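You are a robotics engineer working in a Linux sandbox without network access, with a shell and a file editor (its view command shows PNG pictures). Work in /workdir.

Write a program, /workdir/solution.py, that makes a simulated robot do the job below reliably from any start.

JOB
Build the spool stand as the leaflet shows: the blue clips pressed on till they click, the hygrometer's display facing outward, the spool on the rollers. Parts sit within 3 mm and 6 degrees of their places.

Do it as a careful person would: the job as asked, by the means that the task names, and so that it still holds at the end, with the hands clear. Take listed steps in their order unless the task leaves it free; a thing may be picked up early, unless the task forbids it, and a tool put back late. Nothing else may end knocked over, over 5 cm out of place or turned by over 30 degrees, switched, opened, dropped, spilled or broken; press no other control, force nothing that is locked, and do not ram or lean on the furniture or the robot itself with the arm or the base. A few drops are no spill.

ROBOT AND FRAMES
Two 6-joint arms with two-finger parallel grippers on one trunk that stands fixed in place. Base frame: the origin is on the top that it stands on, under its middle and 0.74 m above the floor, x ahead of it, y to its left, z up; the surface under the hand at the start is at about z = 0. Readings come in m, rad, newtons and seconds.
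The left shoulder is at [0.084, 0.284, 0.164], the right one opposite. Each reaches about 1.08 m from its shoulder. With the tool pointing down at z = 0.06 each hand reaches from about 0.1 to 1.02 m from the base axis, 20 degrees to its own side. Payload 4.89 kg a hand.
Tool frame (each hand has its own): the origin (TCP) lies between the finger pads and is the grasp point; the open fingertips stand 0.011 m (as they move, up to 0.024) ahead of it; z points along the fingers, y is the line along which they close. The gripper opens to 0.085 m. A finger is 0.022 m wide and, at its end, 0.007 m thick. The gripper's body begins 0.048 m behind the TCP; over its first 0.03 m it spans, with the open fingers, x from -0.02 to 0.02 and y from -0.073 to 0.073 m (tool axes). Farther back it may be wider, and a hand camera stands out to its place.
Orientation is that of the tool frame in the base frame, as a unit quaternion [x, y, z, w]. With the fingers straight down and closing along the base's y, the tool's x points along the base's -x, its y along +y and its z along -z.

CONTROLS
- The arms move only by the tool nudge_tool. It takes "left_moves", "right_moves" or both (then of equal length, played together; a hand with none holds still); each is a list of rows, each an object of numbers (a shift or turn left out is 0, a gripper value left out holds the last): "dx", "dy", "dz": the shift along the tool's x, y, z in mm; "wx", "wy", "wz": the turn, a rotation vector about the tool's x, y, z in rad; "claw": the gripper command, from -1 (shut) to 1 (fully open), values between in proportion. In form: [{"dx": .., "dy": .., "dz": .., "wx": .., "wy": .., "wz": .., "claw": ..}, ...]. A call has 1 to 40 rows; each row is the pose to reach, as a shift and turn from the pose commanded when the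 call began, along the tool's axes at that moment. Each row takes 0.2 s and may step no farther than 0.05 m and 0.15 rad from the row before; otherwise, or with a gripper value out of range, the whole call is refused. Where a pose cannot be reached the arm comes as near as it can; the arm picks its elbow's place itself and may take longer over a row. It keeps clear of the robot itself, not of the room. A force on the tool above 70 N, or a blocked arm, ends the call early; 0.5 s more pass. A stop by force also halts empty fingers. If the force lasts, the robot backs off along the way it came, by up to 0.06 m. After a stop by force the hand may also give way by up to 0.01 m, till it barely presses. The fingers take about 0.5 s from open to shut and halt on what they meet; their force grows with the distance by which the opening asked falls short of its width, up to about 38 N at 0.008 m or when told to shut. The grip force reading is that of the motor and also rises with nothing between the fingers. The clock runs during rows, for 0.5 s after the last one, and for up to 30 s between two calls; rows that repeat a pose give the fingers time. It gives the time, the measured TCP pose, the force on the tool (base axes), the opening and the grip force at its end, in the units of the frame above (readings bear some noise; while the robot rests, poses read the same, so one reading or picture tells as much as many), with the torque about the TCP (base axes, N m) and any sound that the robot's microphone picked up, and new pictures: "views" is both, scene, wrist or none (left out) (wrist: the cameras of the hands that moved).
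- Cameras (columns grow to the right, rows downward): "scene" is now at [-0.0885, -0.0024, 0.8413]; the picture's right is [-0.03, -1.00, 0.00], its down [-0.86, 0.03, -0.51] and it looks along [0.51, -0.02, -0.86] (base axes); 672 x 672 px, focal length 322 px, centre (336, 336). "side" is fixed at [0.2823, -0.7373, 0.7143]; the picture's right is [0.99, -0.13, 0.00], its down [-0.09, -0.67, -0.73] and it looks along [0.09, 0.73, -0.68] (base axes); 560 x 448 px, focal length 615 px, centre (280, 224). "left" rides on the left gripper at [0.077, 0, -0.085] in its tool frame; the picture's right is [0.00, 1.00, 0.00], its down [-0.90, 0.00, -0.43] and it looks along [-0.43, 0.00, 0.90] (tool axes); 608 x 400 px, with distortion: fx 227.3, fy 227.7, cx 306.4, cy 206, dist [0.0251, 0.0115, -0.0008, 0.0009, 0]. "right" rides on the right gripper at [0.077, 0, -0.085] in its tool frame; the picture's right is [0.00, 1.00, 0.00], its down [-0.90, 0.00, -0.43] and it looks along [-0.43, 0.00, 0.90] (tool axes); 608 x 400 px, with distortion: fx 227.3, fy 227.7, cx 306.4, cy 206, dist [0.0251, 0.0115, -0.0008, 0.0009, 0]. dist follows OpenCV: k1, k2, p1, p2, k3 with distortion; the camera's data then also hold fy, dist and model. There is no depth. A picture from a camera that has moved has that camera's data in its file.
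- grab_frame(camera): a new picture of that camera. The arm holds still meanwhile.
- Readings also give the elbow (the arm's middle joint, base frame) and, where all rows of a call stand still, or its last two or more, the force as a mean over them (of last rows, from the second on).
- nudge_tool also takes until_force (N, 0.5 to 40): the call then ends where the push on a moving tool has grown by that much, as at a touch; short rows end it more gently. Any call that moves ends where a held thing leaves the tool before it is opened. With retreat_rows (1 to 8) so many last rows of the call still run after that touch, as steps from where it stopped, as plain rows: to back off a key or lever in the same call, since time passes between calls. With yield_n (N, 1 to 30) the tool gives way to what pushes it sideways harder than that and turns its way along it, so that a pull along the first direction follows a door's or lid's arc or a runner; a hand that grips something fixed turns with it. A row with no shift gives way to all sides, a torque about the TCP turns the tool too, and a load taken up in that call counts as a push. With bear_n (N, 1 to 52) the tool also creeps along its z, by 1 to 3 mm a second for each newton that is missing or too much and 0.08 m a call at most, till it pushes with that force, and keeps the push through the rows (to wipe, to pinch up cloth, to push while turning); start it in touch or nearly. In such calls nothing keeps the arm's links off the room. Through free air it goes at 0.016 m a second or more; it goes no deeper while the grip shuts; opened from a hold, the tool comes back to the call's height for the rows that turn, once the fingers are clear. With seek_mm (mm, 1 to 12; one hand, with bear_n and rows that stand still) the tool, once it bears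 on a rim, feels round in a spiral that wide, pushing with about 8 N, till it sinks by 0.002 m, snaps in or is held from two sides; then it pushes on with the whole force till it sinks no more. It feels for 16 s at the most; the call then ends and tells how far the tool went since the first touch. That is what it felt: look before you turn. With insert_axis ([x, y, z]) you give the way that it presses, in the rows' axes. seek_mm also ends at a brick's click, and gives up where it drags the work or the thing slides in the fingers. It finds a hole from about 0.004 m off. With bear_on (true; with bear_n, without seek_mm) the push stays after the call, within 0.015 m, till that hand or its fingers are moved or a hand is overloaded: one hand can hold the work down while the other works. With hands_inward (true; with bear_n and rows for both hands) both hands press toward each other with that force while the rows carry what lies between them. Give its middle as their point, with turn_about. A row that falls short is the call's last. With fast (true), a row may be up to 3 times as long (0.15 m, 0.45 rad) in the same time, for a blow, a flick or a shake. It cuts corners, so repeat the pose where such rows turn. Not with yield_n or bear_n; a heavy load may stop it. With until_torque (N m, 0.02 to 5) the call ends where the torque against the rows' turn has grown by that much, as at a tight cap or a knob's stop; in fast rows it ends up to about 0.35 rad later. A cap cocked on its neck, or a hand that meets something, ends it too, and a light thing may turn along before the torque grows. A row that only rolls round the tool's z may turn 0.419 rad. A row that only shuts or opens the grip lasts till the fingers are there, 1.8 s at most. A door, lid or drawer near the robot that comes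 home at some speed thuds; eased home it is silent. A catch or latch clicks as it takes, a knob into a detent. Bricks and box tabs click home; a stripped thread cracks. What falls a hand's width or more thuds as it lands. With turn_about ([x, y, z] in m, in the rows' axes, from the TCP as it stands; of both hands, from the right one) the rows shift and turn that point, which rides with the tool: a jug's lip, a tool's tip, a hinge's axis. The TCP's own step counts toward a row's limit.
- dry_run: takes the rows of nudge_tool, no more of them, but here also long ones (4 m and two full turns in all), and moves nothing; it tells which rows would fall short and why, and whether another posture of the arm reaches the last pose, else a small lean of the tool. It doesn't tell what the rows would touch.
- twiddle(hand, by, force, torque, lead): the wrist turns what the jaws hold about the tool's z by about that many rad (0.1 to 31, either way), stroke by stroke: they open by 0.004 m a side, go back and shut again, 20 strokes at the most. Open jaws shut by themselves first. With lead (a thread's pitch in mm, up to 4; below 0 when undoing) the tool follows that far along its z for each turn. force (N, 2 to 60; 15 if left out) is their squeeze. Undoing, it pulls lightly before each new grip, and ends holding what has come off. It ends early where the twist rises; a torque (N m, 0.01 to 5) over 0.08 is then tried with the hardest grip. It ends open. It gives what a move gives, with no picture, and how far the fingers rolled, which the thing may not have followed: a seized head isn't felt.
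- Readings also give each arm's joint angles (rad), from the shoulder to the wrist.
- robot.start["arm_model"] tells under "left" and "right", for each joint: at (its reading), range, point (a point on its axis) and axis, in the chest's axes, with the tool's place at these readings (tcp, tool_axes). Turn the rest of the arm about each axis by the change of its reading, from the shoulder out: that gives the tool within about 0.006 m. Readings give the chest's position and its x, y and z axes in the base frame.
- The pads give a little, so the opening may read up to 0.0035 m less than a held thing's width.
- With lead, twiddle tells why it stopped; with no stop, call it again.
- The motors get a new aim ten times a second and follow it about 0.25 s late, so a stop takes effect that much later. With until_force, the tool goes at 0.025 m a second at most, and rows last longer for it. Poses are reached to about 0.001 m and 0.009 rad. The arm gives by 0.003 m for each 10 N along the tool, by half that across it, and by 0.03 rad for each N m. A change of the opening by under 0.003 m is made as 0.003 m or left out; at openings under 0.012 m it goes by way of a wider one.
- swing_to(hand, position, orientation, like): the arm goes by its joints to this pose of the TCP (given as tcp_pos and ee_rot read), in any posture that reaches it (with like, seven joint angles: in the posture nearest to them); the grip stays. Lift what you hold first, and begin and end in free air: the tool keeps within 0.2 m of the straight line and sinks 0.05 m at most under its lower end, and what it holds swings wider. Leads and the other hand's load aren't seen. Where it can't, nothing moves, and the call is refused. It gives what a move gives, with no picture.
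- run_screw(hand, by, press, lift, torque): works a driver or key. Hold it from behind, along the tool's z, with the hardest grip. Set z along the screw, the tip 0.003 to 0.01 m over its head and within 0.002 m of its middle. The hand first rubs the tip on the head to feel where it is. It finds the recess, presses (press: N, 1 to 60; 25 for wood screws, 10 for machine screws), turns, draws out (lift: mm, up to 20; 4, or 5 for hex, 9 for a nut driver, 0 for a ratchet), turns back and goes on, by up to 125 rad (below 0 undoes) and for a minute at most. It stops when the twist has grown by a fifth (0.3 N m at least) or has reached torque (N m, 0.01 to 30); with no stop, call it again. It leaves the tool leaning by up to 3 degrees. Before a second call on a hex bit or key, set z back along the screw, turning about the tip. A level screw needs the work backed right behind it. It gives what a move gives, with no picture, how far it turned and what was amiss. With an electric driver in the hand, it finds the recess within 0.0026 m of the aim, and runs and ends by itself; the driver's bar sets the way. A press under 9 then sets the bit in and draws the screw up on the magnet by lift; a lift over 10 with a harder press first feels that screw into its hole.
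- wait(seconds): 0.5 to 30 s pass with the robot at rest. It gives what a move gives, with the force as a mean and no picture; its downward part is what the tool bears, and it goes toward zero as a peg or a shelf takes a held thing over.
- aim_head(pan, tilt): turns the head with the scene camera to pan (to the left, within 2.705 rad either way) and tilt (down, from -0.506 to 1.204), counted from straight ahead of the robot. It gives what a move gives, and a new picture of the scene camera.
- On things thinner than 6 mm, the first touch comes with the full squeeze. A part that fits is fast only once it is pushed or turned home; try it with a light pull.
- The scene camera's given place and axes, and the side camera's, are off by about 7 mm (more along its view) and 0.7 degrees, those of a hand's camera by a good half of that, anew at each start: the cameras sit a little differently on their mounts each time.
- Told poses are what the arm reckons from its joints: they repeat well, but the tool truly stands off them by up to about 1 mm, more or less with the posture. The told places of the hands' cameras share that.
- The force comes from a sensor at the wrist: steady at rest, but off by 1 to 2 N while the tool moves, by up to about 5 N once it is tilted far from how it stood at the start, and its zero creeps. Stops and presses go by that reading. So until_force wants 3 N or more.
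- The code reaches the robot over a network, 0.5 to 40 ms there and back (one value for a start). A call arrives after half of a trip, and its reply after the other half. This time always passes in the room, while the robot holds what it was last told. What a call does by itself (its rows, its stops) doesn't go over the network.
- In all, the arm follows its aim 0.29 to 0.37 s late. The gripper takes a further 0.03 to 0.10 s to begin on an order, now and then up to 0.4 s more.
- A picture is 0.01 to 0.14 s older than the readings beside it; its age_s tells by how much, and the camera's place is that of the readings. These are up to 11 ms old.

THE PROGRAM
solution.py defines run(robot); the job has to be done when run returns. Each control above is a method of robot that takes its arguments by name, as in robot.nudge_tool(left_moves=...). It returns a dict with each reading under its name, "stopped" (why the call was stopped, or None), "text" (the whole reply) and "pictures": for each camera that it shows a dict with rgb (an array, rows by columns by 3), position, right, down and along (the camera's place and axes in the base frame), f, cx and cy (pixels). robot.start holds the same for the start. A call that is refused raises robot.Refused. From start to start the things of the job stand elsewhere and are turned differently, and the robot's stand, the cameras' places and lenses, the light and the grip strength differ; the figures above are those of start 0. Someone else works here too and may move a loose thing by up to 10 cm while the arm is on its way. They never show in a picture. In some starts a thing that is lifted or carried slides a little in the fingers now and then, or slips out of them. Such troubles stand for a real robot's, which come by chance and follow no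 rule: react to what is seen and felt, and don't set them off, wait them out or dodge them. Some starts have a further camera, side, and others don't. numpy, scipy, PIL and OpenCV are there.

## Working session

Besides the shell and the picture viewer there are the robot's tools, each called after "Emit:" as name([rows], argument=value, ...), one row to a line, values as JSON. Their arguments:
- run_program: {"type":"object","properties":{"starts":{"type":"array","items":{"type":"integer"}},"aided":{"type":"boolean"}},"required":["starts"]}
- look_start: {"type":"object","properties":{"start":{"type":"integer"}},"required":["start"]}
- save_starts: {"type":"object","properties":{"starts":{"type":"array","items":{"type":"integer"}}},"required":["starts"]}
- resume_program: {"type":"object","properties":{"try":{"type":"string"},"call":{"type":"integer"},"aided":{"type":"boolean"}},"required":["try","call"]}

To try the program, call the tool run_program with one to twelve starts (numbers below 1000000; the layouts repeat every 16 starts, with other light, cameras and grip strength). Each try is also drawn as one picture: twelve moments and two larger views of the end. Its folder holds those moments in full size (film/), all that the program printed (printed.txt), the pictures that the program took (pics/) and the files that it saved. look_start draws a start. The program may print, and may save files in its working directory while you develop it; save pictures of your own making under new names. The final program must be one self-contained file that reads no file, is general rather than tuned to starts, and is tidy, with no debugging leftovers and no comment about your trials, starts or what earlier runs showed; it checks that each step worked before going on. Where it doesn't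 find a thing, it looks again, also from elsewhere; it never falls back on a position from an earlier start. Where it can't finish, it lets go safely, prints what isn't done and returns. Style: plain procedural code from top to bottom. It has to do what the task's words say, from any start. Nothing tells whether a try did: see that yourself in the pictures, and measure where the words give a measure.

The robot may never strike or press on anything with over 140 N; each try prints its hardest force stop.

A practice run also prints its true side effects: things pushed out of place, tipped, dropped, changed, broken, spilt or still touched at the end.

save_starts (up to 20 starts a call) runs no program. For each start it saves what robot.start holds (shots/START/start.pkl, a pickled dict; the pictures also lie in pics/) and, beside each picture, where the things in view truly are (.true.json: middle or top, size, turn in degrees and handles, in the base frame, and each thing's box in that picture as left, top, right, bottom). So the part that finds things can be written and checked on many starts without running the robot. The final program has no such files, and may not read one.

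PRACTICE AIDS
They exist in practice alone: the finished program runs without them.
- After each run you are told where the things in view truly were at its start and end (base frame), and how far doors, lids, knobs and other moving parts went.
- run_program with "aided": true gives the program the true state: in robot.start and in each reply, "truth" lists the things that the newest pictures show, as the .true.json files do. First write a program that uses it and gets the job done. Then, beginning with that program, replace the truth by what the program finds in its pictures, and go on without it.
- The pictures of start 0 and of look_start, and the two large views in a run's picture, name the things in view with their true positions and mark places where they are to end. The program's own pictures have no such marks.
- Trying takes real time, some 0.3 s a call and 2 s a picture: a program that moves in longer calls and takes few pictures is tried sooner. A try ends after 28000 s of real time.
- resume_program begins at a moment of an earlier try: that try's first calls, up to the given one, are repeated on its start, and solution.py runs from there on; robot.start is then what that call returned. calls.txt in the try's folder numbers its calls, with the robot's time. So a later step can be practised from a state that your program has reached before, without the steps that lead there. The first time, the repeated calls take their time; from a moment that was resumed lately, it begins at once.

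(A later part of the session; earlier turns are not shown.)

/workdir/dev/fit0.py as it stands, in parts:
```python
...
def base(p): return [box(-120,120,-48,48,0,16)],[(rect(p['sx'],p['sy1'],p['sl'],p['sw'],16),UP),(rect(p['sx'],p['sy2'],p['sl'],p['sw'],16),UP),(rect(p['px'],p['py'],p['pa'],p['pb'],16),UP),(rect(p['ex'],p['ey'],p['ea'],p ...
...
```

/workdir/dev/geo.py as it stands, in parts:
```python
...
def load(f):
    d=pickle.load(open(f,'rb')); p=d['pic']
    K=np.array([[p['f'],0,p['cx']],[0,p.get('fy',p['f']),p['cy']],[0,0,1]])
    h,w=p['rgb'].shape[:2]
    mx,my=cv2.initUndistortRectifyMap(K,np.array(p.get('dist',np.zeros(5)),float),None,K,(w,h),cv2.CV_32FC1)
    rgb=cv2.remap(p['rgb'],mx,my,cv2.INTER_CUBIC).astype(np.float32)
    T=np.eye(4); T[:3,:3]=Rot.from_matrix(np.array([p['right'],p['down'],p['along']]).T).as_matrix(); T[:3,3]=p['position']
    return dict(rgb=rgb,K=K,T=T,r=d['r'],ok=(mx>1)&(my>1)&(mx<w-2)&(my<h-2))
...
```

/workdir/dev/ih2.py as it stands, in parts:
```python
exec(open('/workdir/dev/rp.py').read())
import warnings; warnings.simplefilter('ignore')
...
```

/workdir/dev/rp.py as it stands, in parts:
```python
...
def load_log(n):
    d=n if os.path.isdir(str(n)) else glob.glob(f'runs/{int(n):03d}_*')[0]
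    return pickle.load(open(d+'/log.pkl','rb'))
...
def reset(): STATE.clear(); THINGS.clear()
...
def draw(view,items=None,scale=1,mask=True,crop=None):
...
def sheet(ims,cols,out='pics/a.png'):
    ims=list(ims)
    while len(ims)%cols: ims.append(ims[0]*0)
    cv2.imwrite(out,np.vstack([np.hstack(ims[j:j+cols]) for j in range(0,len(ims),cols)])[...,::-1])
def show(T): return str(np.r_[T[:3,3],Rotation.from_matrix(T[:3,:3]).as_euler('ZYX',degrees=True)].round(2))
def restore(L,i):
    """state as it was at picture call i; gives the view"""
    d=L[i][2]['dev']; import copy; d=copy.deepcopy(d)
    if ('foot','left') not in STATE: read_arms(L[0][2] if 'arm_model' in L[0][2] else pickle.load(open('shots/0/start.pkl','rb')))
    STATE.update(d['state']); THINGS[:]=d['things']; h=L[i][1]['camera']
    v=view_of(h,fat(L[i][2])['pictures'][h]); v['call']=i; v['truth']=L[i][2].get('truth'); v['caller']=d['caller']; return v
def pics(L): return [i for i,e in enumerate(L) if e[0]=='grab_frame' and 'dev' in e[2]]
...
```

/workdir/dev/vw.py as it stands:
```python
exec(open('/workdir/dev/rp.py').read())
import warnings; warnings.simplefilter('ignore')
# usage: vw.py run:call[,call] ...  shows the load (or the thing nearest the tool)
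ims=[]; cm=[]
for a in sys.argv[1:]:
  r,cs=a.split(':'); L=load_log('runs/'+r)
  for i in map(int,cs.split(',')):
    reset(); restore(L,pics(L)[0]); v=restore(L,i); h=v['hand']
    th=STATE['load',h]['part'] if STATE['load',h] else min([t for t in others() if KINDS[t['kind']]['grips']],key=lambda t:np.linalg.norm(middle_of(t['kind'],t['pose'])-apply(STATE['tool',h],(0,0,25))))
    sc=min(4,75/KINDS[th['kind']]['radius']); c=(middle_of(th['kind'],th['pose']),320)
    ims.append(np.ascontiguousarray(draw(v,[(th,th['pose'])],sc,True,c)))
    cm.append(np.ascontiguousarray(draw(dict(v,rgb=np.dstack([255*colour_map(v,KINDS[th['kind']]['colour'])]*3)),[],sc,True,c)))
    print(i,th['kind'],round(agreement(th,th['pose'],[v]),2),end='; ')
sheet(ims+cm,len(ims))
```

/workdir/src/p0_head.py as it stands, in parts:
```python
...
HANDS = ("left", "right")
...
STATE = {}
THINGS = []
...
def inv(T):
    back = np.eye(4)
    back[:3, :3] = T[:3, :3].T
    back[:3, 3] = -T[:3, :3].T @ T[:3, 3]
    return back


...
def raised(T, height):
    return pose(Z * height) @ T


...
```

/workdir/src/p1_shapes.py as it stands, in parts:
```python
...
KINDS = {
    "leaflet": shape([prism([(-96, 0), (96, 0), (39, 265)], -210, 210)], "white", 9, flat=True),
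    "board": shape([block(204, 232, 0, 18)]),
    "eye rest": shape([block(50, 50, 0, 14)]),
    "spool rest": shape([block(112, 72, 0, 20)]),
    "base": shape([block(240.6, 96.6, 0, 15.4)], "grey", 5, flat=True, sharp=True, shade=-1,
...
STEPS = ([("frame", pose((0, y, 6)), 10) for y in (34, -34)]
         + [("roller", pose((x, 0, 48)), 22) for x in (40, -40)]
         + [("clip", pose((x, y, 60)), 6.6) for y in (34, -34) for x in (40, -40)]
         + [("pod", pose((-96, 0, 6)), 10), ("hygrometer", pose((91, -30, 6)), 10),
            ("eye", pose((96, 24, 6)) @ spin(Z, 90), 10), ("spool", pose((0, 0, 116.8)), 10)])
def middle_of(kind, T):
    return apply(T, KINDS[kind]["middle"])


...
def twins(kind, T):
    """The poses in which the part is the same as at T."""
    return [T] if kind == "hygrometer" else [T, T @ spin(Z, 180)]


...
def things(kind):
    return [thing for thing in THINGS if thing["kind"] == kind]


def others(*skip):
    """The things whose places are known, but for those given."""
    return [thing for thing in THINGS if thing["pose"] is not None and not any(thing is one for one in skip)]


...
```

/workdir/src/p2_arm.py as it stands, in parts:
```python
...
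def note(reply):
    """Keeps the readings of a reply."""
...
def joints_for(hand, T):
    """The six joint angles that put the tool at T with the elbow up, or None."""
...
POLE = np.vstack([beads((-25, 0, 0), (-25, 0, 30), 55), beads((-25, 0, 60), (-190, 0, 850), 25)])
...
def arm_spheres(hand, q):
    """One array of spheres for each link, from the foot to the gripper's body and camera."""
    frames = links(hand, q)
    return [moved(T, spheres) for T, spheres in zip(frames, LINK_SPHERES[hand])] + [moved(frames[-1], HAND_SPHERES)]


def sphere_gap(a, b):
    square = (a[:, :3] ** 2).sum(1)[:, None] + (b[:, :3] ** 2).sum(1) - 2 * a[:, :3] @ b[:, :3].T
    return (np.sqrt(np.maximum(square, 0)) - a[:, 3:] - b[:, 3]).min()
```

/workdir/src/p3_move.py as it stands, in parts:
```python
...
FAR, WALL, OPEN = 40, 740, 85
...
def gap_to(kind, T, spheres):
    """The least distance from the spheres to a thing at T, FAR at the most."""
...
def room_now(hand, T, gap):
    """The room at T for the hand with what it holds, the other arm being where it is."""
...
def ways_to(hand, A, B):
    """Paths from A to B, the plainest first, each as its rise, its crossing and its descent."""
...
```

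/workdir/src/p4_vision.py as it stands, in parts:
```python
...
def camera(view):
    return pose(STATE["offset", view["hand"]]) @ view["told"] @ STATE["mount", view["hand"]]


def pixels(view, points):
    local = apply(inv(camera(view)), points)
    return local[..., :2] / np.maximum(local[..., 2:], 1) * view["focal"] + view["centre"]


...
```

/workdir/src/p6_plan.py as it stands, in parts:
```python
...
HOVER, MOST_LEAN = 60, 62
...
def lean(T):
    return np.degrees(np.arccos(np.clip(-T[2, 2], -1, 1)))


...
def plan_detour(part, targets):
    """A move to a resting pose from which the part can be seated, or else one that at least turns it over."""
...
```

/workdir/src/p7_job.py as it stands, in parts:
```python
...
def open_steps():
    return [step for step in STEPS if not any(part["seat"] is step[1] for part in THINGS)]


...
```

Emit:
run_program(starts=[1,2,4,5], aided=true)

```text
start 1: the program ran to its end; ended at 751 s after 456 calls; force stops 0; side effects: none; picture: runs/019_start1/film.png
truly, at the start (base frame, m): stand base middle [0.398, -0.025, 0.008], turned -153.0 degrees; orange side frame middle [0.417, 0.205, 0.033], turned -90.0 degrees; white roller middle [0.347, 0.244, 0.026], turned -90.0 degrees; orange side frame middle [0.463, 0.205, 0.033], turned -90.0 degrees; white roller middle [0.347, 0.164, 0.026], turned -90.0 degrees; green desiccant pod middle [0.195, -0.49, 0.022], turned -13.0 degrees; black hygrometer middle [0.123, -0.115, 0.019], turned -154.0 degrees; yellow filament eye middle [0.28, -0.394, 0.04], turned -113.0 degrees; small sample spool middle [0.351, -0.229, 0.084], turned -96.0 degrees; blue axle clip middle [0.5, 0.302, 0.006], turned 84.0 degrees; blue axle clip middle [0.208,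 -0.034, 0.006], turned -98.0 degrees; blue axle clip middle [0.183, 0.226, 0.006], turned 74.0 degrees; blue axle clip middle [0.141, -0.052, 0.006], turned -178.0 degrees; leaflet middle [0.658, -0.031, 0.133], turned -90.0 degrees; parts board middle [0.365, 0.205, 0.009], turned -90.0 degrees; spool rest middle [0.351, -0.227, 0.01], turned -96.0 degrees
truly, at the end (base frame, m): stand base middle [0.398, -0.025, 0.008], turned -153.0 degrees; orange side frame middle [0.414, -0.055, 0.033], turned -153.0 degrees; white roller middle [0.435, -0.007, 0.048], turned -153.0 degrees; orange side frame middle [0.383, 0.005, 0.033], turned -153.0 degrees; white roller middle [0.362, -0.043, 0.048], turned -153.0 degrees; green desiccant pod middle [0.484, 0.018, 0.028], turned -153.0 degrees; black hygrometer middle [0.304, -0.039, 0.025], turned -154.0 degrees; yellow filament eye middle [0.323, -0.09, 0.04], turned 27.0 degrees; small sample spool middle [0.399, -0.025, 0.116], turned -153.0 degrees; blue axle clip middle [0.419, 0.023, 0.063], turned 27.0 degrees; blue axle clip middle [0.378, -0.073, 0.063], turned 27.0 degrees; blue axle clip middle [0.348, -0.012, 0.063], turned 27.0 degrees; blue axle clip middle [0.45, -0.037, 0.063], turned -152.0 degrees
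Trying again: the clip is not where it was
Left: []

start 2: the program ran to its end; ended at 1422 s after 674 calls; force stops 0; side effects: none; picture: runs/019_start2/film.png
truly, at the start (base frame, m): stand base middle [0.253, -0.057, 0.008], turned 164.0 degrees; orange side frame middle [0.421, 0.152, 0.033], turned -91.0 degrees; white roller middle [0.352, 0.192, 0.026], turned -91.0 degrees; orange side frame middle [0.467, 0.151, 0.033], turned -91.0 degrees; white roller middle [0.35, 0.112, 0.026], turned -91.0 degrees; green desiccant pod middle [0.317, -0.217, 0.022], turned -108.0 degrees; black hygrometer middle [0.153, -0.18, 0.019], turned 58.0 degrees; yellow filament eye middle [0.244, -0.388, 0.04], turned -108.0 degrees; small sample spool middle [0.422, -0.35, 0.084], turned -98.0 degrees; blue axle clip middle [0.093, 0.054, 0.006], turned 114.0 degrees; blue axle clip middle [0.424, 0.288, 0.006], turned -142.0 degrees; blue axle clip middle [0.195, 0.261, 0.006], turned -54.0 degrees; blue axle clip middle [0.19, 0.081, 0.006], turned 33.0 degrees; leaflet middle [0.617, 0.005, 0.133], turned -88.0 degrees; spool rest middle [0.422, -0.348, 0.01], turned -98.0 degrees; parts board middle [0.369, 0.153, 0.009], turned -91.0 degrees
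truly, at the end (base frame, m): stand base middle [0.253, -0.057, 0.008], turned 164.0 degrees; orange side frame middle [0.243, -0.09, 0.033], turned 164.0 degrees; white roller middle [0.292, -0.067, 0.048], turned 164.0 degrees; orange side frame middle [0.262, -0.024, 0.033], turned 164.0 degrees; white roller middle [0.214, -0.045, 0.048], turned 164.0 degrees; green desiccant pod middle [0.345, -0.083, 0.028], turned -16.0 degrees; black hygrometer middle [0.173, -0.003, 0.025], turned -16.0 degrees; yellow filament eye middle [0.153, -0.053, 0.04], turned -16.0 degrees; small sample spool middle [0.253, -0.057, 0.116], turned -16.0 degrees; blue axle clip middle [0.3, -0.035, 0.063], turned -16.0 degrees; blue axle clip middle [0.223, -0.013, 0.063], turned -16.0 degrees; blue axle clip middle [0.282, -0.1, 0.063], turned -15.0 degrees; blue axle clip middle [0.205, -0.079, 0.063], turned -16.0 degrees
Trying again: the clip is not where it was
Trying again: the hygrometer is not where it was
Trying again: the hygrometer is not where it was
Trying again: the hygrometer is not where it was
Trying again: the hygrometer is not where it was
Left: []

start 4: the program ran to its end; ended at 777 s after 437 calls; force stops 0; side effects: none; picture: runs/019_start4/film.png
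truly, at the start (base frame, m): stand base middle [0.359, -0.039, 0.008], turned 179.0 degrees; orange side frame middle [0.391, 0.193, 0.033], turned -88.0 degrees; white roller middle [0.32, 0.229, 0.026], turned -88.0 degrees; orange side frame middle [0.437, 0.195, 0.033], turned -88.0 degrees; white roller middle [0.323, 0.149, 0.026], turned -88.0 degrees; green desiccant pod middle [0.255, -0.261, 0.022], turned 64.0 degrees; black hygrometer middle [0.264, -0.14, 0.019], turned -178.0 degrees; yellow filament eye middle [0.274, -0.445, 0.04], turned -94.0 degrees; small sample spool middle [0.427, -0.359, 0.084], turned -70.0 degrees; blue axle clip middle [0.232, 0.044, 0.006], turned 58.0 degrees; blue axle clip middle [0.111, 0.095, 0.006], turned 73.0 degrees; blue axle clip middle [0.109, 0.035, 0.006], turned 59.0 degrees; blue axle clip middle [0.427, 0.349, 0.006], turned -134.0 degrees; leaflet middle [0.627, -0.109, 0.133], turned -98.0 degrees; spool rest middle [0.427, -0.358, 0.01], turned -70.0 degrees; parts board middle [0.34, 0.19, 0.009], turned -88.0 degrees
truly, at the end (base frame, m): stand base middle [0.359, -0.039, 0.008], turned 179.0 degrees; orange side frame middle [0.359, -0.073, 0.033], turned 179.0 degrees; white roller middle [0.4, -0.04, 0.048], turned 180.0 degrees; orange side frame middle [0.359, -0.005, 0.033], turned 179.0 degrees; white roller middle [0.319, -0.039, 0.048], turned 180.0 degrees; green desiccant pod middle [0.455, -0.04, 0.028], turned -1.0 degrees; black hygrometer middle [0.269, -0.008, 0.025], turned 179.0 degrees; yellow filament eye middle [0.263, -0.062, 0.04], turned 0.0 degrees; small sample spool middle [0.359, -0.038, 0.116], turned 0.0 degrees; blue axle clip middle [0.319, -0.073, 0.063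], turned 0.0 degrees; blue axle clip middle [0.319, -0.005, 0.063], turned 0.0 degrees; blue axle clip middle [0.399, -0.074, 0.063], turned 0.0 degrees; blue axle clip middle [0.399, -0.006, 0.063], turned 179.0 degrees
Left: []

start 5: the program ran to its end; ended at 1052 s after 569 calls; force stops 0; side effects: ss meter is still touched; picture: runs/019_start5/film.png
truly, at the start (base frame, m): stand base middle [0.401, -0.092, 0.008], turned -142.0 degrees; orange side frame middle [0.417, 0.205, 0.033], turned -90.0 degrees; white roller middle [0.347, 0.244, 0.026], turned -90.0 degrees; orange side frame middle [0.463, 0.205, 0.033], turned -90.0 degrees; white roller middle [0.347, 0.164, 0.026], turned -90.0 degrees; green desiccant pod middle [0.21, -0.132, 0.022], turned 119.0 degrees; black hygrometer middle [0.301, -0.401, 0.019], turned -80.0 degrees; yellow filament eye middle [0.179, -0.321, 0.04], turned -111.0 degrees; small sample spool middle [0.393, -0.325, 0.084], turned -69.0 degrees; blue axle clip middle [0.497, 0.185, 0.006], turned -27.0 degrees; blue axle clip middle [0.166, 0.13, 0.006], turned 54.0 degrees; blue axle clip middle [0.254, 0.35, 0.006], turned -90.0 degrees; blue axle clip middle [0.073, 0.245, 0.006], turned -150.0 degrees; leaflet middle [0.663, -0.084, 0.133], turned -90.0 degrees; parts board middle [0.365, 0.205, 0.009], turned -90.0 degrees; spool rest middle [0.392, -0.323, 0.01], turned -69.0 degrees
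truly, at the end (base frame, m): stand base middle [0.401, -0.092, 0.008], turned -142.0 degrees; orange side frame middle [0.422, -0.119, 0.033], turned -142.0 degrees; white roller middle [0.432, -0.067, 0.048], turned -143.0 degrees; orange side frame middle [0.38, -0.065, 0.033], turned -142.0 degrees; white roller middle [0.369, -0.117, 0.048], turned -143.0 degrees; green desiccant pod middle [0.477, -0.033, 0.028], turned 38.0 degrees; black hygrometer middle [0.249, 0.755, 0.305], turned 80.0 degrees; yellow filament eye middle [0.179, -0.321, 0.04], turned -111.0 degrees; small sample spool middle [0.393, -0.325, 0.084], turned -69.0 degrees; blue axle clip middle [0.39, -0.144, 0.063], turned 37.0 degrees; blue axle clip middle [0.453, -0.095, 0.063], turned 38.0 degrees; blue axle clip middle [0.412, -0.041, 0.063], turned -142.0 degrees; blue axle clip middle [0.349, -0.09, 0.063], turned -142.0 degrees; new hot end middle [0.338, 0.97, 0.029], turned -90.0 degrees; spare part rest middle [0.34, 0.97, 0.011], turned -90.0 degrees
Trying again: there is no way to the clip
Trying again: there is no way to the clip
Trying again: the hygrometer is not where it was
Trying again: the hygrometer is not where it was
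Trying again: the hygrometer is not where it was
Trying again: the hygrometer cannot be seated as it is held
Trying again: there is no way to the hygrometer's place
Trying again: there is no way to the hygrometer's place
Left: ['hygrometer', 'eye', 'spool']
```

```bash
cd /workdir; grep -v "   best" runs/019_start2/dev.txt | cut -c1-130 | grep -n "hygro\|TROUBLE" | cut -d: -f2-; echo; grep -v "   best" runs/019_start5/dev.txt | cut -c1-130 | grep  "hygro\|TROUBLE\|detour"; ls runs/019_start2 runs/019_start2/film
```

```text
360 TROUBLE the clip is not where it was 0.45
430 inspect hygrometer [ 153.3 -179.8   38.  -121.5    0.  -180. ] err [ 0.3  0.2 -0. ] y58.0 t0
430 plan hygrometer None
433   refit hygrometer [ 153.4 -179.9   38.  -121.5    0.  -180. ] 0.87 err [ 0.4  0.1 -0. ] y58.0 t0
435   refit hygrometer [ 154.1 -180.3   38.  -121.3    0.  -180. ] 0.69 err [ 1.1 -0.3 -0. ] y58.0 t0
453 inspect hygrometer [ 352.8  386.4    7.  -134.7   -0.    90. ] err [-0.7 -0.2 -0. ] y45.0 t90
453 plan hygrometer None
460   refit hygrometer [ 354.1  387.2    7.  -134.7    0.    90. ] 0.88 err [ 0.6  0.6 -0. ] y45.0 t90
462 TROUBLE the hygrometer is not where it was 0.32
472 inspect hygrometer [ 352.6  386.4    7.  -134.7   -0.    90. ] err [-0.9 -0.2 -0. ] y45.0 t90
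472 plan hygrometer None
478   refit hygrometer [ 354.2  387.3    7.  -134.8   -0.    90. ] 0.88 err [ 0.7  0.7 -0. ] y45.0 t90
480 TROUBLE the hygrometer is not where it was 0.44
490 inspect hygrometer [ 352.5  386.4    7.  -135.2   -0.    90. ] err [-0.8 -0.1 -0. ] y45.0 t90
490 plan hygrometer None
496   refit hygrometer [ 354.   387.3    7.  -134.9   -0.    90. ] 0.9 err [ 0.6  0.7 -0. ] y45.0 t90
498 TROUBLE the hygrometer is not where it was 0.2
508 inspect hygrometer [ 352.8  386.4    7.  -134.6   -0.    90. ] err [-0.7 -0.3 -0. ] y45.0 t90
508 plan hygrometer None
514   refit hygrometer [ 354.4  387.4    7.  -134.7   -0.    90. ] 0.94 err [ 0.9  0.8 -0. ] y45.0 t90
516 TROUBLE the hygrometer is not where it was 0.27
526 inspect hygrometer [ 352.8  386.4    7.  -134.6   -0.    90. ] err [-0.7 -0.3 -0. ] y45.0 t90
526 plan hygrometer None
534   refit hygrometer [ 353.5  386.7    7.  -134.7   -0.    90. ] 0.94 err [ 0.  0. -0.] y45.0 t90
536   refit hygrometer [ 353.4  386.7    7.  -134.8   -0.    90. ] 0.93 err [-0.1  0.  -0. ] y45.0 t90
556 inspect hygrometer [ 353.8  412.3   24.  -111.5   90.    24.6] err [-0.9  0.1 -0. ] y135.0 t90
556 plan hygrometer None
562   refit hygrometer [ 354.8  413.7   24.  -121.    90.    13.7] 0.95 err [ 0.4  1.2 -0. ] y135.0 t90
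564   refit hygrometer [ 354.9  413.8   24.  -141.5   90.    -6.8] 0.72 err [ 0.5  1.3 -0. ] y135.0 t90
583 inspect hygrometer [ 339.7  399.2   38.   -45.8   -0.  -180. ] err [-0.3  0.2 -0. ] y135.0 t0
583 plan hygrometer None
587   refit hygrometer [ 339.3  399.3   38.   -45.    -0.  -180. ] 0.74 err [-0.7  0.3 -0. ] y135.0 t0
589   refit hygrometer [ 338.7  399.6   38.   -44.9    0.  -180. ] 0.65 err [-1.3  0.6 -0. ] y135.0 t0
605 inspect hygrometer [340.  381.8  24.    3.5 -90.  -93.8] err [-0.9 -0.2 -0. ] y180.0 t90
605 plan hygrometer ('left', 0, 72, 14, 60)
609   refit hygrometer [340.1 381.9  24.    4.  -90.  -94.6] 0.76 err [-0.7 -0.1 -0. ] y180.0 t90
611   refit hygrometer [340.2 382.7  24.    7.8 -90.  -98.5] 0.61 err [-0.6  0.7 -0. ] y180.0 t90
624   seated hygrometer True 0.76 err [ 0.4 -0.4  0. ] y-16.0 t180

211 detour ('left', 0, 31, 18.5, '[221.8   1.8   5.8 -45.    0.   90. ]')
296 detour ('right', 0, 10, 22, '[220.   -2.6   5.8 180.    0.   90. ]')
298 TROUBLE there is no way to the clip 0.94
304 detour ('right', 0, 16, 22, '[220.   -2.6   5.8 180.    0.   90. ]')
306 TROUBLE there is no way to the clip 0.93
312 detour ('right', 0, 18, 18.5, '[220.   -2.6   5.8 180.    0.   90. ]')
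371 detour ('right', 1, 19, 22, '[ 221.8   -1.8    5.8 -135.     0.    90. ]')
453 inspect hygrometer [ 300.9 -400.6   37.   -80.4   -0.9 -171. ] err [ 2.9  0.6 -0.7] y-80.0 t0
453 plan hygrometer None
453 detour ('right', 0, 63, 14, '[220. -39.  24. -90. -90.   0.]')
457 TROUBLE the hygrometer is not where it was 0.45
463 inspect hygrometer [ 300.6 -400.7   37.8   99.4    1.2  171.7] err [ 2.3  0.4 -0. ] y-80.0 t0
463 plan hygrometer None
463 detour ('left', 1, 74, 14, '[233.4  -6.6  24.   45.  -90.    0. ]')
470 TROUBLE the hygrometer is not where it was 0.49
479 inspect hygrometer [ 300.8 -400.9   37.6   99.4    1.2  171.9] err [ 2.5  0.1 -0.2] y-80.0 t0
479 plan hygrometer None
479 detour ('left', 1, 76, 14, '[233.4  -6.6  24.   45.  -90.    0. ]')
486 TROUBLE the hygrometer is not where it was 0.47
495 inspect hygrometer [ 300.7 -400.6   37.8   99.2    1.2  172.4] err [ 2.2  0.4 -0. ] y-80.0 t0
495 plan hygrometer None
495 detour ('left', 1, 69, 14, '[233.4  -6.6  24.   45.  -90.    0. ]')
501   refit hygrometer [ 300.8 -400.4   37.8   99.8    1.2  172.4] 0.55 err [ 2.4  0.6 -0. ] y-80.0 t0
503   refit hygrometer [ 301.  -400.9   37.8  100.     1.2  172.4] 0.63 err [ 2.5  0.2 -0. ] y-80.0 t0
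521 inspect hygrometer [ 234.    -6.4   24.   167.5  -90.  -122.3] err [ 0.6  1.1 -0. ] y152.0 t90
521 plan hygrometer ('left', 0, 59, 14, 38)
528   refit hygrometer [ 233.9   -7.3   24.   170.5  -90.  -125.3] 0.93 err [ 0.5  0.2 -0. ] y152.0 t90
530   refit hygrometer [ 233.9   -7.3   24.   168.5  -90.  -123.3] 0.89 err [ 0.5  0.2 -0. ] y152.0 t90
532 TROUBLE the hygrometer cannot be seated as it is held 0.89
538 TROUBLE there is no way to the hygrometer's place 0.81
558 inspect hygrometer [ 345.5  433.3   24.  -120.   -90.  -104.3] err [ 0.1  0.1 -0. ] y-108.0 t90
558 plan hygrometer ('left', 0, 47, 14, 60)
562   refit hygrometer [ 345.6  433.3   24.  -127.8  -90.   -96.7] 0.91 err [ 0.2 -0.  -0. ] y-108.0 t90
564   refit hygrometer [ 346.1  433.1   24.   -72.1  -90.  -152.8] 0.81 err [ 0.5 -0.4 -0. ] y-108.0 t90
566 TROUBLE there is no way to the hygrometer's place 0.81
runs/019_start2:
calls.txt
dev.txt
film
film.png
log.pkl
pics
printed.txt
solution.py

runs/019_start2/film:
00_0s.png
01_38s.png
02_90s.png
03_140s.png
04_196s.png
05_316s.png
06_456s.png
07_713s.png
08_837s.png
09_1000s.png
10_1236s.png
11_1422s.png
```

View /workdir/runs/019_start2/film.png

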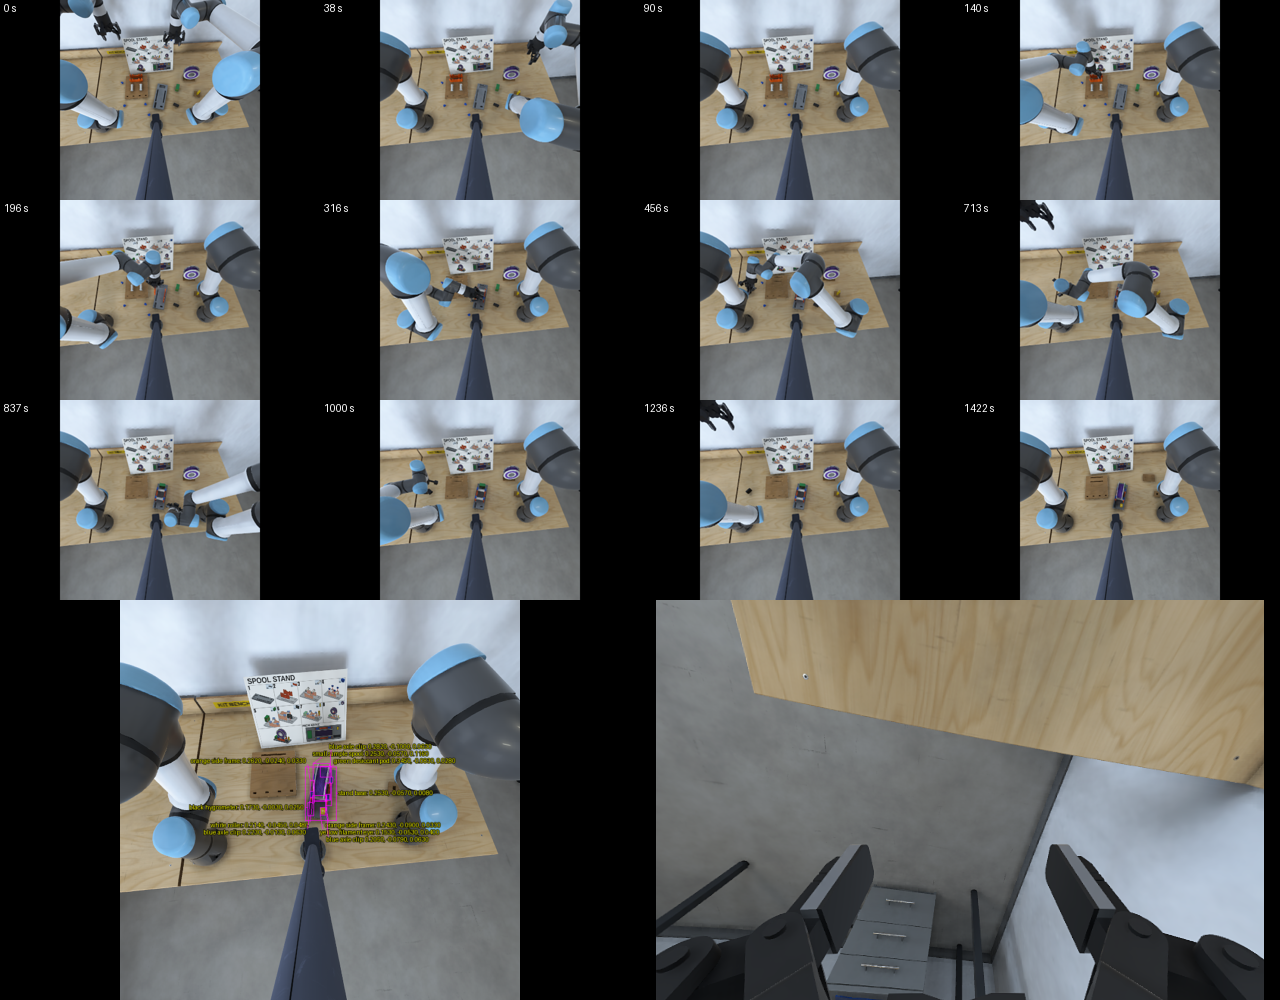

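```bash
cd /workdir; cat > dev/vh.py <<'E'
exec(open('/workdir/dev/rp.py').read())
import warnings; warnings.simplefilter('ignore')
# usage: vh.py kind run:from-to ...  zoom on the kind in all pictures between the calls
ims=[]; kind=sys.argv[1]
for a in sys.argv[2:]:
  r,cs=a.split(':'); L=load_log('runs/'+r); lo,hi=map(int,cs.split('-'))
  for i in pics(L):
    if lo<=i<=hi:
      reset(); restore(L,pics(L)[0]); v=restore(L,i); h=v['hand']
      c=[t for t in things(kind) if t['pose'] is not None]
      if not c: continue
      eye=camera(v); th=min(c,key=lambda t:np.linalg.norm(pixels(v,middle_of(kind,t['pose']))-v['centre']))
      sc=min(5,120/KINDS[kind]['radius']); im=np.ascontiguousarray(draw(v,[(th,th['pose'])] if os.environ.get('D') else [],sc,False,(middle_of(kind,th['pose']),300)))
      cv2.putText(im,f"{r[-2:]}:{i}",(5,20),0,0.6,(255,0,0),2); ims.append(im)
sheet(ims,min(5,len(ims)))
E
python3 dev/vh.py hygrometer 019_start2:420-435 019_start5:445-470; grep -h "best hygro" runs/019_start[1245]/dev.txt | cut -c1-100 | head -20
```

```text
85    best hygrometer 5 [ 123.9 -115.2   -0.  -153.8    0.     0. ] 0.55
369    best hygrometer 2 [ 123.4 -115.3    0.  -153.7    0.     0. ] 0.58
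369    best hygrometer 2 [ 123.4 -115.3    0.  -153.7    0.     0. ] 0.58
85    best hygrometer 5 [ 152.9 -180.4    0.    56.9   -0.     0. ] 0.7
430    best hygrometer 2 [ 153.3 -179.8   38.  -121.5    0.  -180. ] 0.86
453    best hygrometer 2 [ 352.8  386.4    7.  -134.7   -0.    90. ] 0.77
472    best hygrometer 2 [ 352.6  386.5    7.  -134.6   -0.    90. ] 0.69
472    best hygrometer 2 [ 352.6  386.4    7.  -134.7   -0.    90. ] 0.69
490    best hygrometer 2 [ 352.5  386.4    7.  -135.2   -0.    90. ] 0.72
508    best hygrometer 2 [ 352.8  386.4    7.  -134.7   -0.    90. ] 0.68
508    best hygrometer 2 [ 352.8  386.4    7.  -134.6   -0.    90. ] 0.68
526    best hygrometer 2 [ 352.8  386.4    7.  -134.6   -0.    90. ] 0.7
526    best hygrometer 2 [ 352.8  386.4    7.  -134.6   -0.    90. ] 0.7
556    best hygrometer 2 [354.  412.4  24.  -10.4  90.  126.5] 0.6
556    best hygrometer 2 [ 353.8  412.3   24.  -111.5   90.    24.6] 0.63
583    best hygrometer 2 [ 339.7  399.2   38.   -45.9   -0.  -180. ] 0.69
583    best hygrometer 2 [ 339.7  399.2   38.   -45.8   -0.  -180. ] 0.7
605    best hygrometer 2 [340.  381.8  24.    3.5 -90.  -93.8] 0.83
86    best hygrometer 5 [ 263.5 -139.    -0.  -177.6    0.     0. ] 0.61
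361    best hygrometer 2 [ 264.2 -139.6    0.  -178.6   -0.     0. ] 0.75
```

View /workdir/pics/a.png

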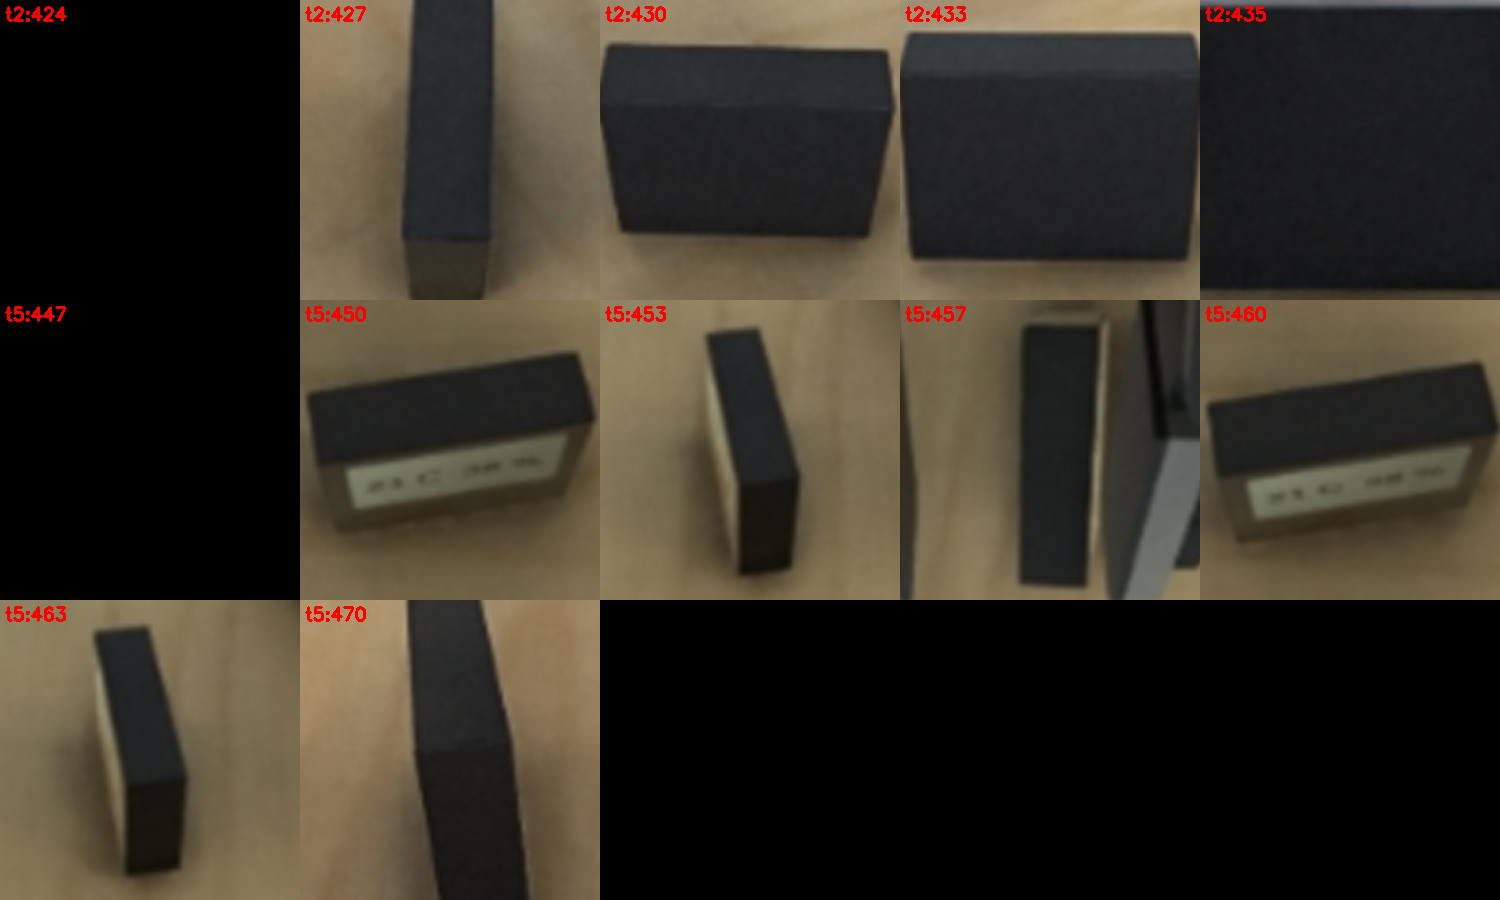

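```bash
cd /workdir; grep -h -B3 "TROUBLE the clip is not" runs/019_start[12]/dev.txt | cut -c1-120; python3 dev/vw.py 019_start2:360,462,498 019_start1:$(grep "TROUBLE" runs/019_start1/dev.txt | head -1 | cut -d' ' -f1); echo; python3 - <<'E'
exec(open('/workdir/dev/rp.py').read())
L=load_log('runs/019_start5')
for i in list(range(296,299))+list(range(304,307))+list(range(536,541))+list(range(564,568)):
    n,kw,r=L[i]
    if n=='dry_run': print(i,r['text'][:420].replace('\n',' '))
    else: print(i,n)
E
```

```text
176 inspect clip [210.8 -34.1   5.8 -97.5   0.   90. ] err [ 0.2  0.3 -0.2] y-98.0 t90
176 plan clip ('left', 0, 68, 22, 30)
180   refit clip [210.6 -34.1   5.8 -97.6   0.   90. ] 0.85 err [ 0.   0.2 -0.2] y-98.0 t90
182 TROUBLE the clip is not where it was 0.0
--
351 inspect clip [321.5 401.9   5.8 -43.3  -0.   90. ] err [-0.3  0.  -0.2] y-44.0 t90
351 plan clip ('right', 1, 88, 22, 30)
358   refit clip [322.5 402.3   5.8 -43.8  -0.   90. ] 0.83 err [ 0.7  0.4 -0.2] y-44.0 t90
360 TROUBLE the clip is not where it was 0.45
360 clip 0.43; 462 hygrometer 0.3; 498 hygrometer 0.2; 182 clip 0.0; 
296 grab_frame
297 every row is in reach
298 nudge_tool
304 grab_frame
305 every row is in reach
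306 nudge_tool
536 every row is in reach
537 nudge_tool
538 grab_frame
539 every row is in reach
540 nudge_tool
564 grab_frame
565 nudge_tool
566 nudge_tool
567 every row is in reach
```

View /workdir/pics/a.png

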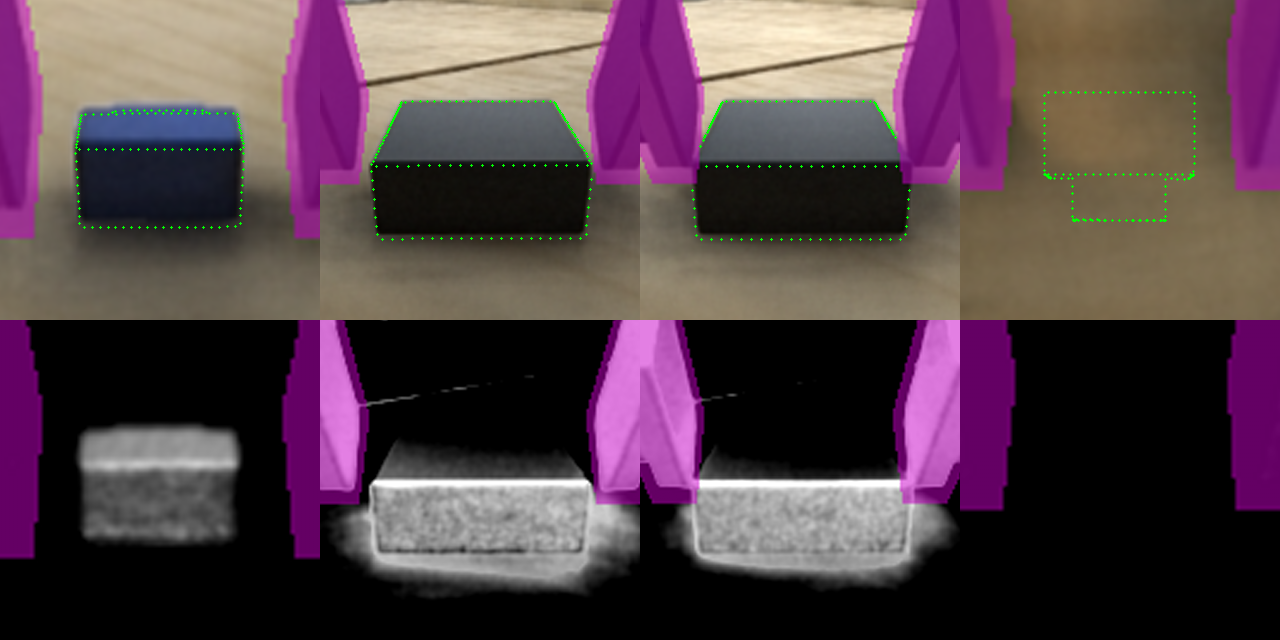

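```bash
cd /workdir; cat > dev/nw.py <<'E'
exec(open('/workdir/dev/rp.py').read())
import warnings; warnings.simplefilter('ignore')
def at(L,i,j):
    reset(); restore(L,pics(L)[0]); v=restore(L,i)
    for k in range(i,j+1):
        if 'left_tcp_pos' in L[k][2]: note(L[k][2])
    for h in HANDS: STATE['aim',h]=STATE['tool',h]
    return v
def why(hand,T,gap=OPEN,n=8):
    gap = None if STATE["load", hand] else gap
    start, width = STATE["aim", hand], STATE["gap", hand] if gap is None else gap
    a,b=room_now(hand, start, width), room_now(hand, T, width); print('ends',a,b,'q',joints_for(hand,start),joints_for(hand,T))
    need = np.minimum(np.minimum(a,b) - 1, [12, 10, 6])
    for k,(rise, crossing, descent) in enumerate(ways_to(hand, start, T)):
        if k<n: print(k,[np.min([room_now(hand,U,width) for U in leg],axis=0).round() if leg else None for leg in (rise,crossing,descent)])
    print('ways',k+1)
if __name__=='__main__':
    L=load_log('runs/019_start5')
    v=at(L,296,298); part=min([t for t in things('clip') if t['seat'] is None],key=lambda t:np.linalg.norm(pixels(v,t['pose'][:3,3])-v['centre']))
    print(show(part['pose'])); base=things('base')[0]; seat=open_steps()[0][1]
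    plan,rest=plan_detour(part,[base['pose']@t for t in twins('clip',seat)]); print(plan['hand'],plan['park'],plan['cost'])
    T=raised(part['pose']@plan['grasp']['tool'],HOVER); print(show(T)); why(plan['hand'],T,plan['grasp']['opening'])
    v=at(L,538,538); h='left'; load=STATE['load',h]; base=things('base')[0]; name,seat,entry=open_steps()[0]
    T=raised(base['pose']@seat@inv(load['held']),entry+25); print(show(T),lean(T)); why(h,T)
E
python3 dev/nw.py
```

```text
[  74.91  241.73    5.75 -147.98    0.     90.  ]
left 0 75.24917855095914
[  58.78  234.71   88.02 -147.98   38.   -180.  ]
ends [ 40.   100.1   44.95] [40.   62.75 28.93] q [-1.42 -0.31  1.87  1.57  1.57 -0.02] [ 1.55 -0.31  2.59  1.89  2.13  2.22]
0 [None, array([40., 63., 29.]), None]
1 [None, array([40., 95., 29.]), array([40., 63., 29.])]
2 [None, array([ 40., 100.,  29.]), array([40., 63., 29.])]
3 [None, array([ 40., 100.,  29.]), array([40., 63., 29.])]
4 [None, array([ 40., 100.,  29.]), array([40., 63., 29.])]
5 [None, array([ 40., 100.,  29.]), array([40., 63., 29.])]
6 [None, array([40., 63., 24.]), None]
7 [None, array([ 40., 100.,  29.]), array([40., 63., 29.])]
ways 81
[ 411.81 -127.86   77.74 -142.32   51.78 -180.  ] 51.78123676183728
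ends [ 40.   100.1   46.26] [-1.   40.   13.39] q [ 0.72  0.65  1.15  1.54  1.52 -2.96] [1.08 0.7  1.53 2.02 2.46 1.84]
0 [None, array([-1., 32., 13.]), None]
1 [None, array([-1., 64.,  3.]), array([-1., 40.,  9.])]
2 [array([ 40., 100.,  46.]), array([17., 88., -5.]), array([-1., 40., -1.])]
3 [array([ 40., 100.,  46.]), array([ 40., 100., -13.]), array([-1., 40., -9.])]
4 [array([ 40., 100.,  46.]), array([ 40., 100., -23.]), array([ -1.,  40., -18.])]
5 [array([ 40., 100.,  46.]), array([ 40., 100., -33.]), array([ -1.,  40., -30.])]
6 [None, array([-1., 40., 13.]), None]
7 [array([ 40., 100.,  46.]), array([ 40., 100.,  -5.]), array([-1., 40., -1.])]
ways 81
```

```bash
cd /workdir; cat > dev/t1.py <<'E'
__name__='x'; exec(open('/workdir/dev/nw.py').read())
L=load_log('runs/019_start5')
v=at(L,296,296); part=min([t for t in things('clip') if t['seat'] is None],key=lambda t:np.linalg.norm(pixels(v,t['pose'][:3,3])-v['centre']))
base=things('base')[0]; seat=open_steps()[0][1]
plan,rest=plan_detour(part,[base['pose']@t for t in twins('clip',seat)]); print(plan['hand'],plan['park'],plan['cost'])
note(L[298][2])
for h in HANDS: STATE['aim',h]=STATE['tool',h]; print(h,show(STATE['tool',h]))
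T=raised(part['pose']@plan['grasp']['tool'],HOVER); print(show(T)); why(plan['hand'],T,plan['grasp']['opening'],12)
v=at(L,538,538); h='left'; load=STATE['load',h]; base=things('base')[0]; name,seat,entry=open_steps()[0]
T=raised(base['pose']@seat@inv(load['held']),entry+25)
q=joints_for(h,T); S=arm_spheres(h,q)
for nm,sp in zip('shoulder upper fore wrist flange body'.split(),S):
    print(nm,[(o['kind'],round(gap_to(o['kind'],o['pose'],sp))) for o in others(load['part']) if gap_to(o['kind'],o['pose'],sp)<20], round(sphere_gap(sp,POLE)), round(sphere_gap(sp,np.vstack(arm_spheres('right',STATE['joints','right'])))), round(sphere_gap(sp,S[1])), round(sphere_gap(sp,S[2])))
print(show(STATE['tool','right']))
E
python3 dev/t1.py
```

```text
left 0 72.24917855095914
left [ 249.97  759.3   330.24  -99.98    0.1  -179.76]
right [ 251.24 -760.57  329.4   100.14   -0.16  179.99]
[  58.78  234.71   88.02 -147.98   38.   -180.  ]
ends [ 40.   100.1   44.95] [40.   62.75 28.93] q [-1.42 -0.31  1.87  1.57  1.57 -0.02] [ 1.55 -0.31  2.59  1.89  2.13  2.22]
0 [None, array([40., 63., 29.]), None]
1 [None, array([40., 95., 29.]), array([40., 63., 29.])]
2 [None, array([ 40., 100.,  29.]), array([40., 63., 29.])]
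3 [None, array([ 40., 100.,  29.]), array([40., 63., 29.])]
4 [None, array([ 40., 100.,  29.]), array([40., 63., 29.])]
5 [None, array([ 40., 100.,  29.]), array([40., 63., 29.])]
6 [None, array([40., 63., 24.]), None]
7 [None, array([ 40., 100.,  29.]), array([40., 63., 29.])]
8 [None, array([ 40., 100.,  29.]), array([40., 63., 29.])]
9 [None, array([40., 63., 29.]), None]
10 [None, array([ 40., 100.,  29.]), array([40., 63., 29.])]
11 [None, array([ 40., 100.,  29.]), array([40., 63., 29.])]
ways 81
shoulder [] 259 643 -102 311
upper [] 112 280 -124 -99
fore [] 263 138 -99 -88
wrist [] 226 66 262 -40
flange [] 324 29 375 20
body [] 309 120 405 34
[ 252.24 -759.87  331.2   100.14    0.16 -179.99]
```

```bash
cd /workdir; python3 - <<'E'
p='dev/rp.py'; s=open(p).read()
s=s.replace("THINGS[:]=d['things']; h=","THINGS[:]=d['things']; [t.update(seat=[x[1] for x in STEPS if np.allclose(x[1],t['seat'],atol=2)][0]) for t in THINGS if t['seat'] is not None]; h=")
open(p,'w').write(s)
E
python3 dev/t1.py
```

```text
right 0 10.382969415883792
left [ 249.97  759.3   330.24  -99.98    0.1  -179.76]
right [ 251.24 -760.57  329.4   100.14   -0.16  179.99]
[  71.73  246.82   86.17  -57.98   -0.   -180.  ]
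ends [ 40.   100.1   44.83] [40.   62.9  32.62] q [-1.41 -0.3   1.86  1.56  1.57 -0.02] [ 1.35  0.54  1.57  2.11  1.57 -0.78]
0 [None, array([28., 63., -9.]), None]
1 [None, array([ 28.,  97., -17.]), array([40., 63., 29.])]
2 [None, array([ 28., 100., -27.]), array([40., 63., 22.])]
3 [None, array([ 28., 100., -38.]), array([40., 63., 11.])]
4 [None, array([ 28., 100., -56.]), array([ 40.,  63., -34.])]
5 [None, array([ 28., 100., -79.]), array([ 40.,  63., -79.])]
6 [None, array([28., 63., -1.]), None]
7 [None, array([ 28., 100., -17.]), array([40., 63., 22.])]
8 [None, array([ 28., 100., -61.]), array([ 40.,  63., -42.])]
9 [None, array([28., 63., -8.]), None]
10 [None, array([ 28., 100., -25.]), array([40., 63., 22.])]
11 [None, array([ 28., 100., -61.]), array([ 40.,  63., -42.])]
ways 81
shoulder [] 281 665 -102 311
upper [] 87 306 -124 -99
fore [] 201 116 -99 -88
wrist [] 156 57 259 -40
flange [] 243 25 382 21
body [] 223 88 404 35
[ 252.24 -759.87  331.2   100.14    0.16 -179.99]
```

```bash
cd /workdir; cat > dev/t1.py <<'E'
__name__='x'; exec(open('/workdir/dev/nw.py').read())
L=load_log('runs/019_start5')
v=at(L,538,538); h='left'; load=STATE['load',h]; base=things('base')[0]; name,seat,entry=open_steps()[0]
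T=raised(base['pose']@seat@inv(load['held']),entry+25); print(show(T)); why(h,T,n=10)
E
python3 dev/t1.py; for s in 1 2 4 5; do grep -v "   best" runs/019_start$s/dev.txt | grep "lower 3.5\|seated\|in hand\|lower 4" | awk '/lower 3.5/{printf "%s ",$4} /in hand/{printf "%s", ($4=="SLID"?"SLID ":"")} /seated/{printf "%s(%s) | ",$3,$5} /lower 4/{printf "p%s | ", $4}'; echo; done
```

```text
[ 300.67 -132.84   77.74 -142.32   51.78 -180.  ]
ends [ 40.   100.1   46.26] [ 8.   40.    9.14] q [ 0.72  0.65  1.15  1.54  1.52 -2.96] [1.24 0.65 1.57 1.84 2.41 2.07]
0 [None, array([ -1.,  35., -16.]), None]
1 [None, array([  3.,  68., -26.]), array([ 8., 40.,  4.])]
2 [array([ 40., 100.,  46.]), array([ 27.,  91., -35.]), array([ 8., 40., -8.])]
3 [array([ 40., 100.,  46.]), array([ 40., 100., -47.]), array([  8.,  40., -18.])]
4 [array([ 40., 100.,  46.]), array([ 40., 100., -60.]), array([  8.,  40., -30.])]
5 [array([ 40., 100.,  46.]), array([ 40., 100., -82.]), array([  8.,  40., -48.])]
6 [None, array([-1., 40.,  4.]), None]
7 [array([ 40., 100.,  46.]), array([ 40., 100., -18.]), array([ 8., 40., -8.])]
8 [array([ 40., 100.,  46.]), array([ 40., 100., -45.]), array([  8.,  40., -34.])]
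9 [None, array([-1., 40.,  2.]), None]
ways 81
0.4 frame(0.92) | 0.3 frame(0.93) | -0.2 roller(0.83) | -0.1 roller(0.8) | 0.1 clip(0.81) | p0.6 | 1.8 clip(0.76) | p0.5 | 1.9 clip(0.85) | p0.7 | 1.8 clip(0.85) | p0.5 | 0.4 pod(0.88) | 9.0 -0.2 hygrometer(0.82) | 10.4 10.3 9.4 9.5 9.8 9.3 9.7 10.2 0.4 eye(0.95) | -0.2 spool(0.92) | 
0.1 frame(0.93) | 8.7 0.5 frame(0.94) | -0.0 roller(0.81) | 0.4 roller(0.78) | 5.8 5.5 5.3 1.4 clip(0.92) | p0.6 | 0.1 0.6 clip(0.86) | p1.0 | 0.8 clip(0.91) | p1.0 | 1.9 clip(0.82) | p0.9 | -0.0 pod(0.84) | -0.3 0.6 -1.0 -1.8 9.6 0.5 hygrometer(0.76) | 9.0 0.1 eye(0.9) | 0.3 spool(0.94) | 
-0.0 frame(0.91) | 0.0 frame(0.93) | 0.1 roller(0.83) | -0.2 roller(0.85) | 6.1 2.3 clip(0.92) | p2.3 | 6.0 5.5 2.2 clip(0.83) | p2.3 | 2.0 clip(0.85) | p2.4 | 0.3 0.6 clip(0.79) | p2.2 | -0.2 pod(0.86) | 8.9 -0.3 hygrometer(0.89) | 9.1 9.3 0.1 eye(0.79) | -0.1 spool(0.92) | 
0.0 frame(0.9) | 8.2 -0.4 frame(0.94) | -0.7 roller(0.82) | -0.5 roller(0.79) | 0.0 1.5 clip(0.84) | p0.9 | 5.3 1.6 clip(0.82) | p1.0 | -0.0 1.9 clip(0.86) | p-0.2 | -0.1 4.4 0.7 clip(0.93) | p-0.0 | 0.1 pod(0.91) | -0.8 the(cannot) | -0.2 
```

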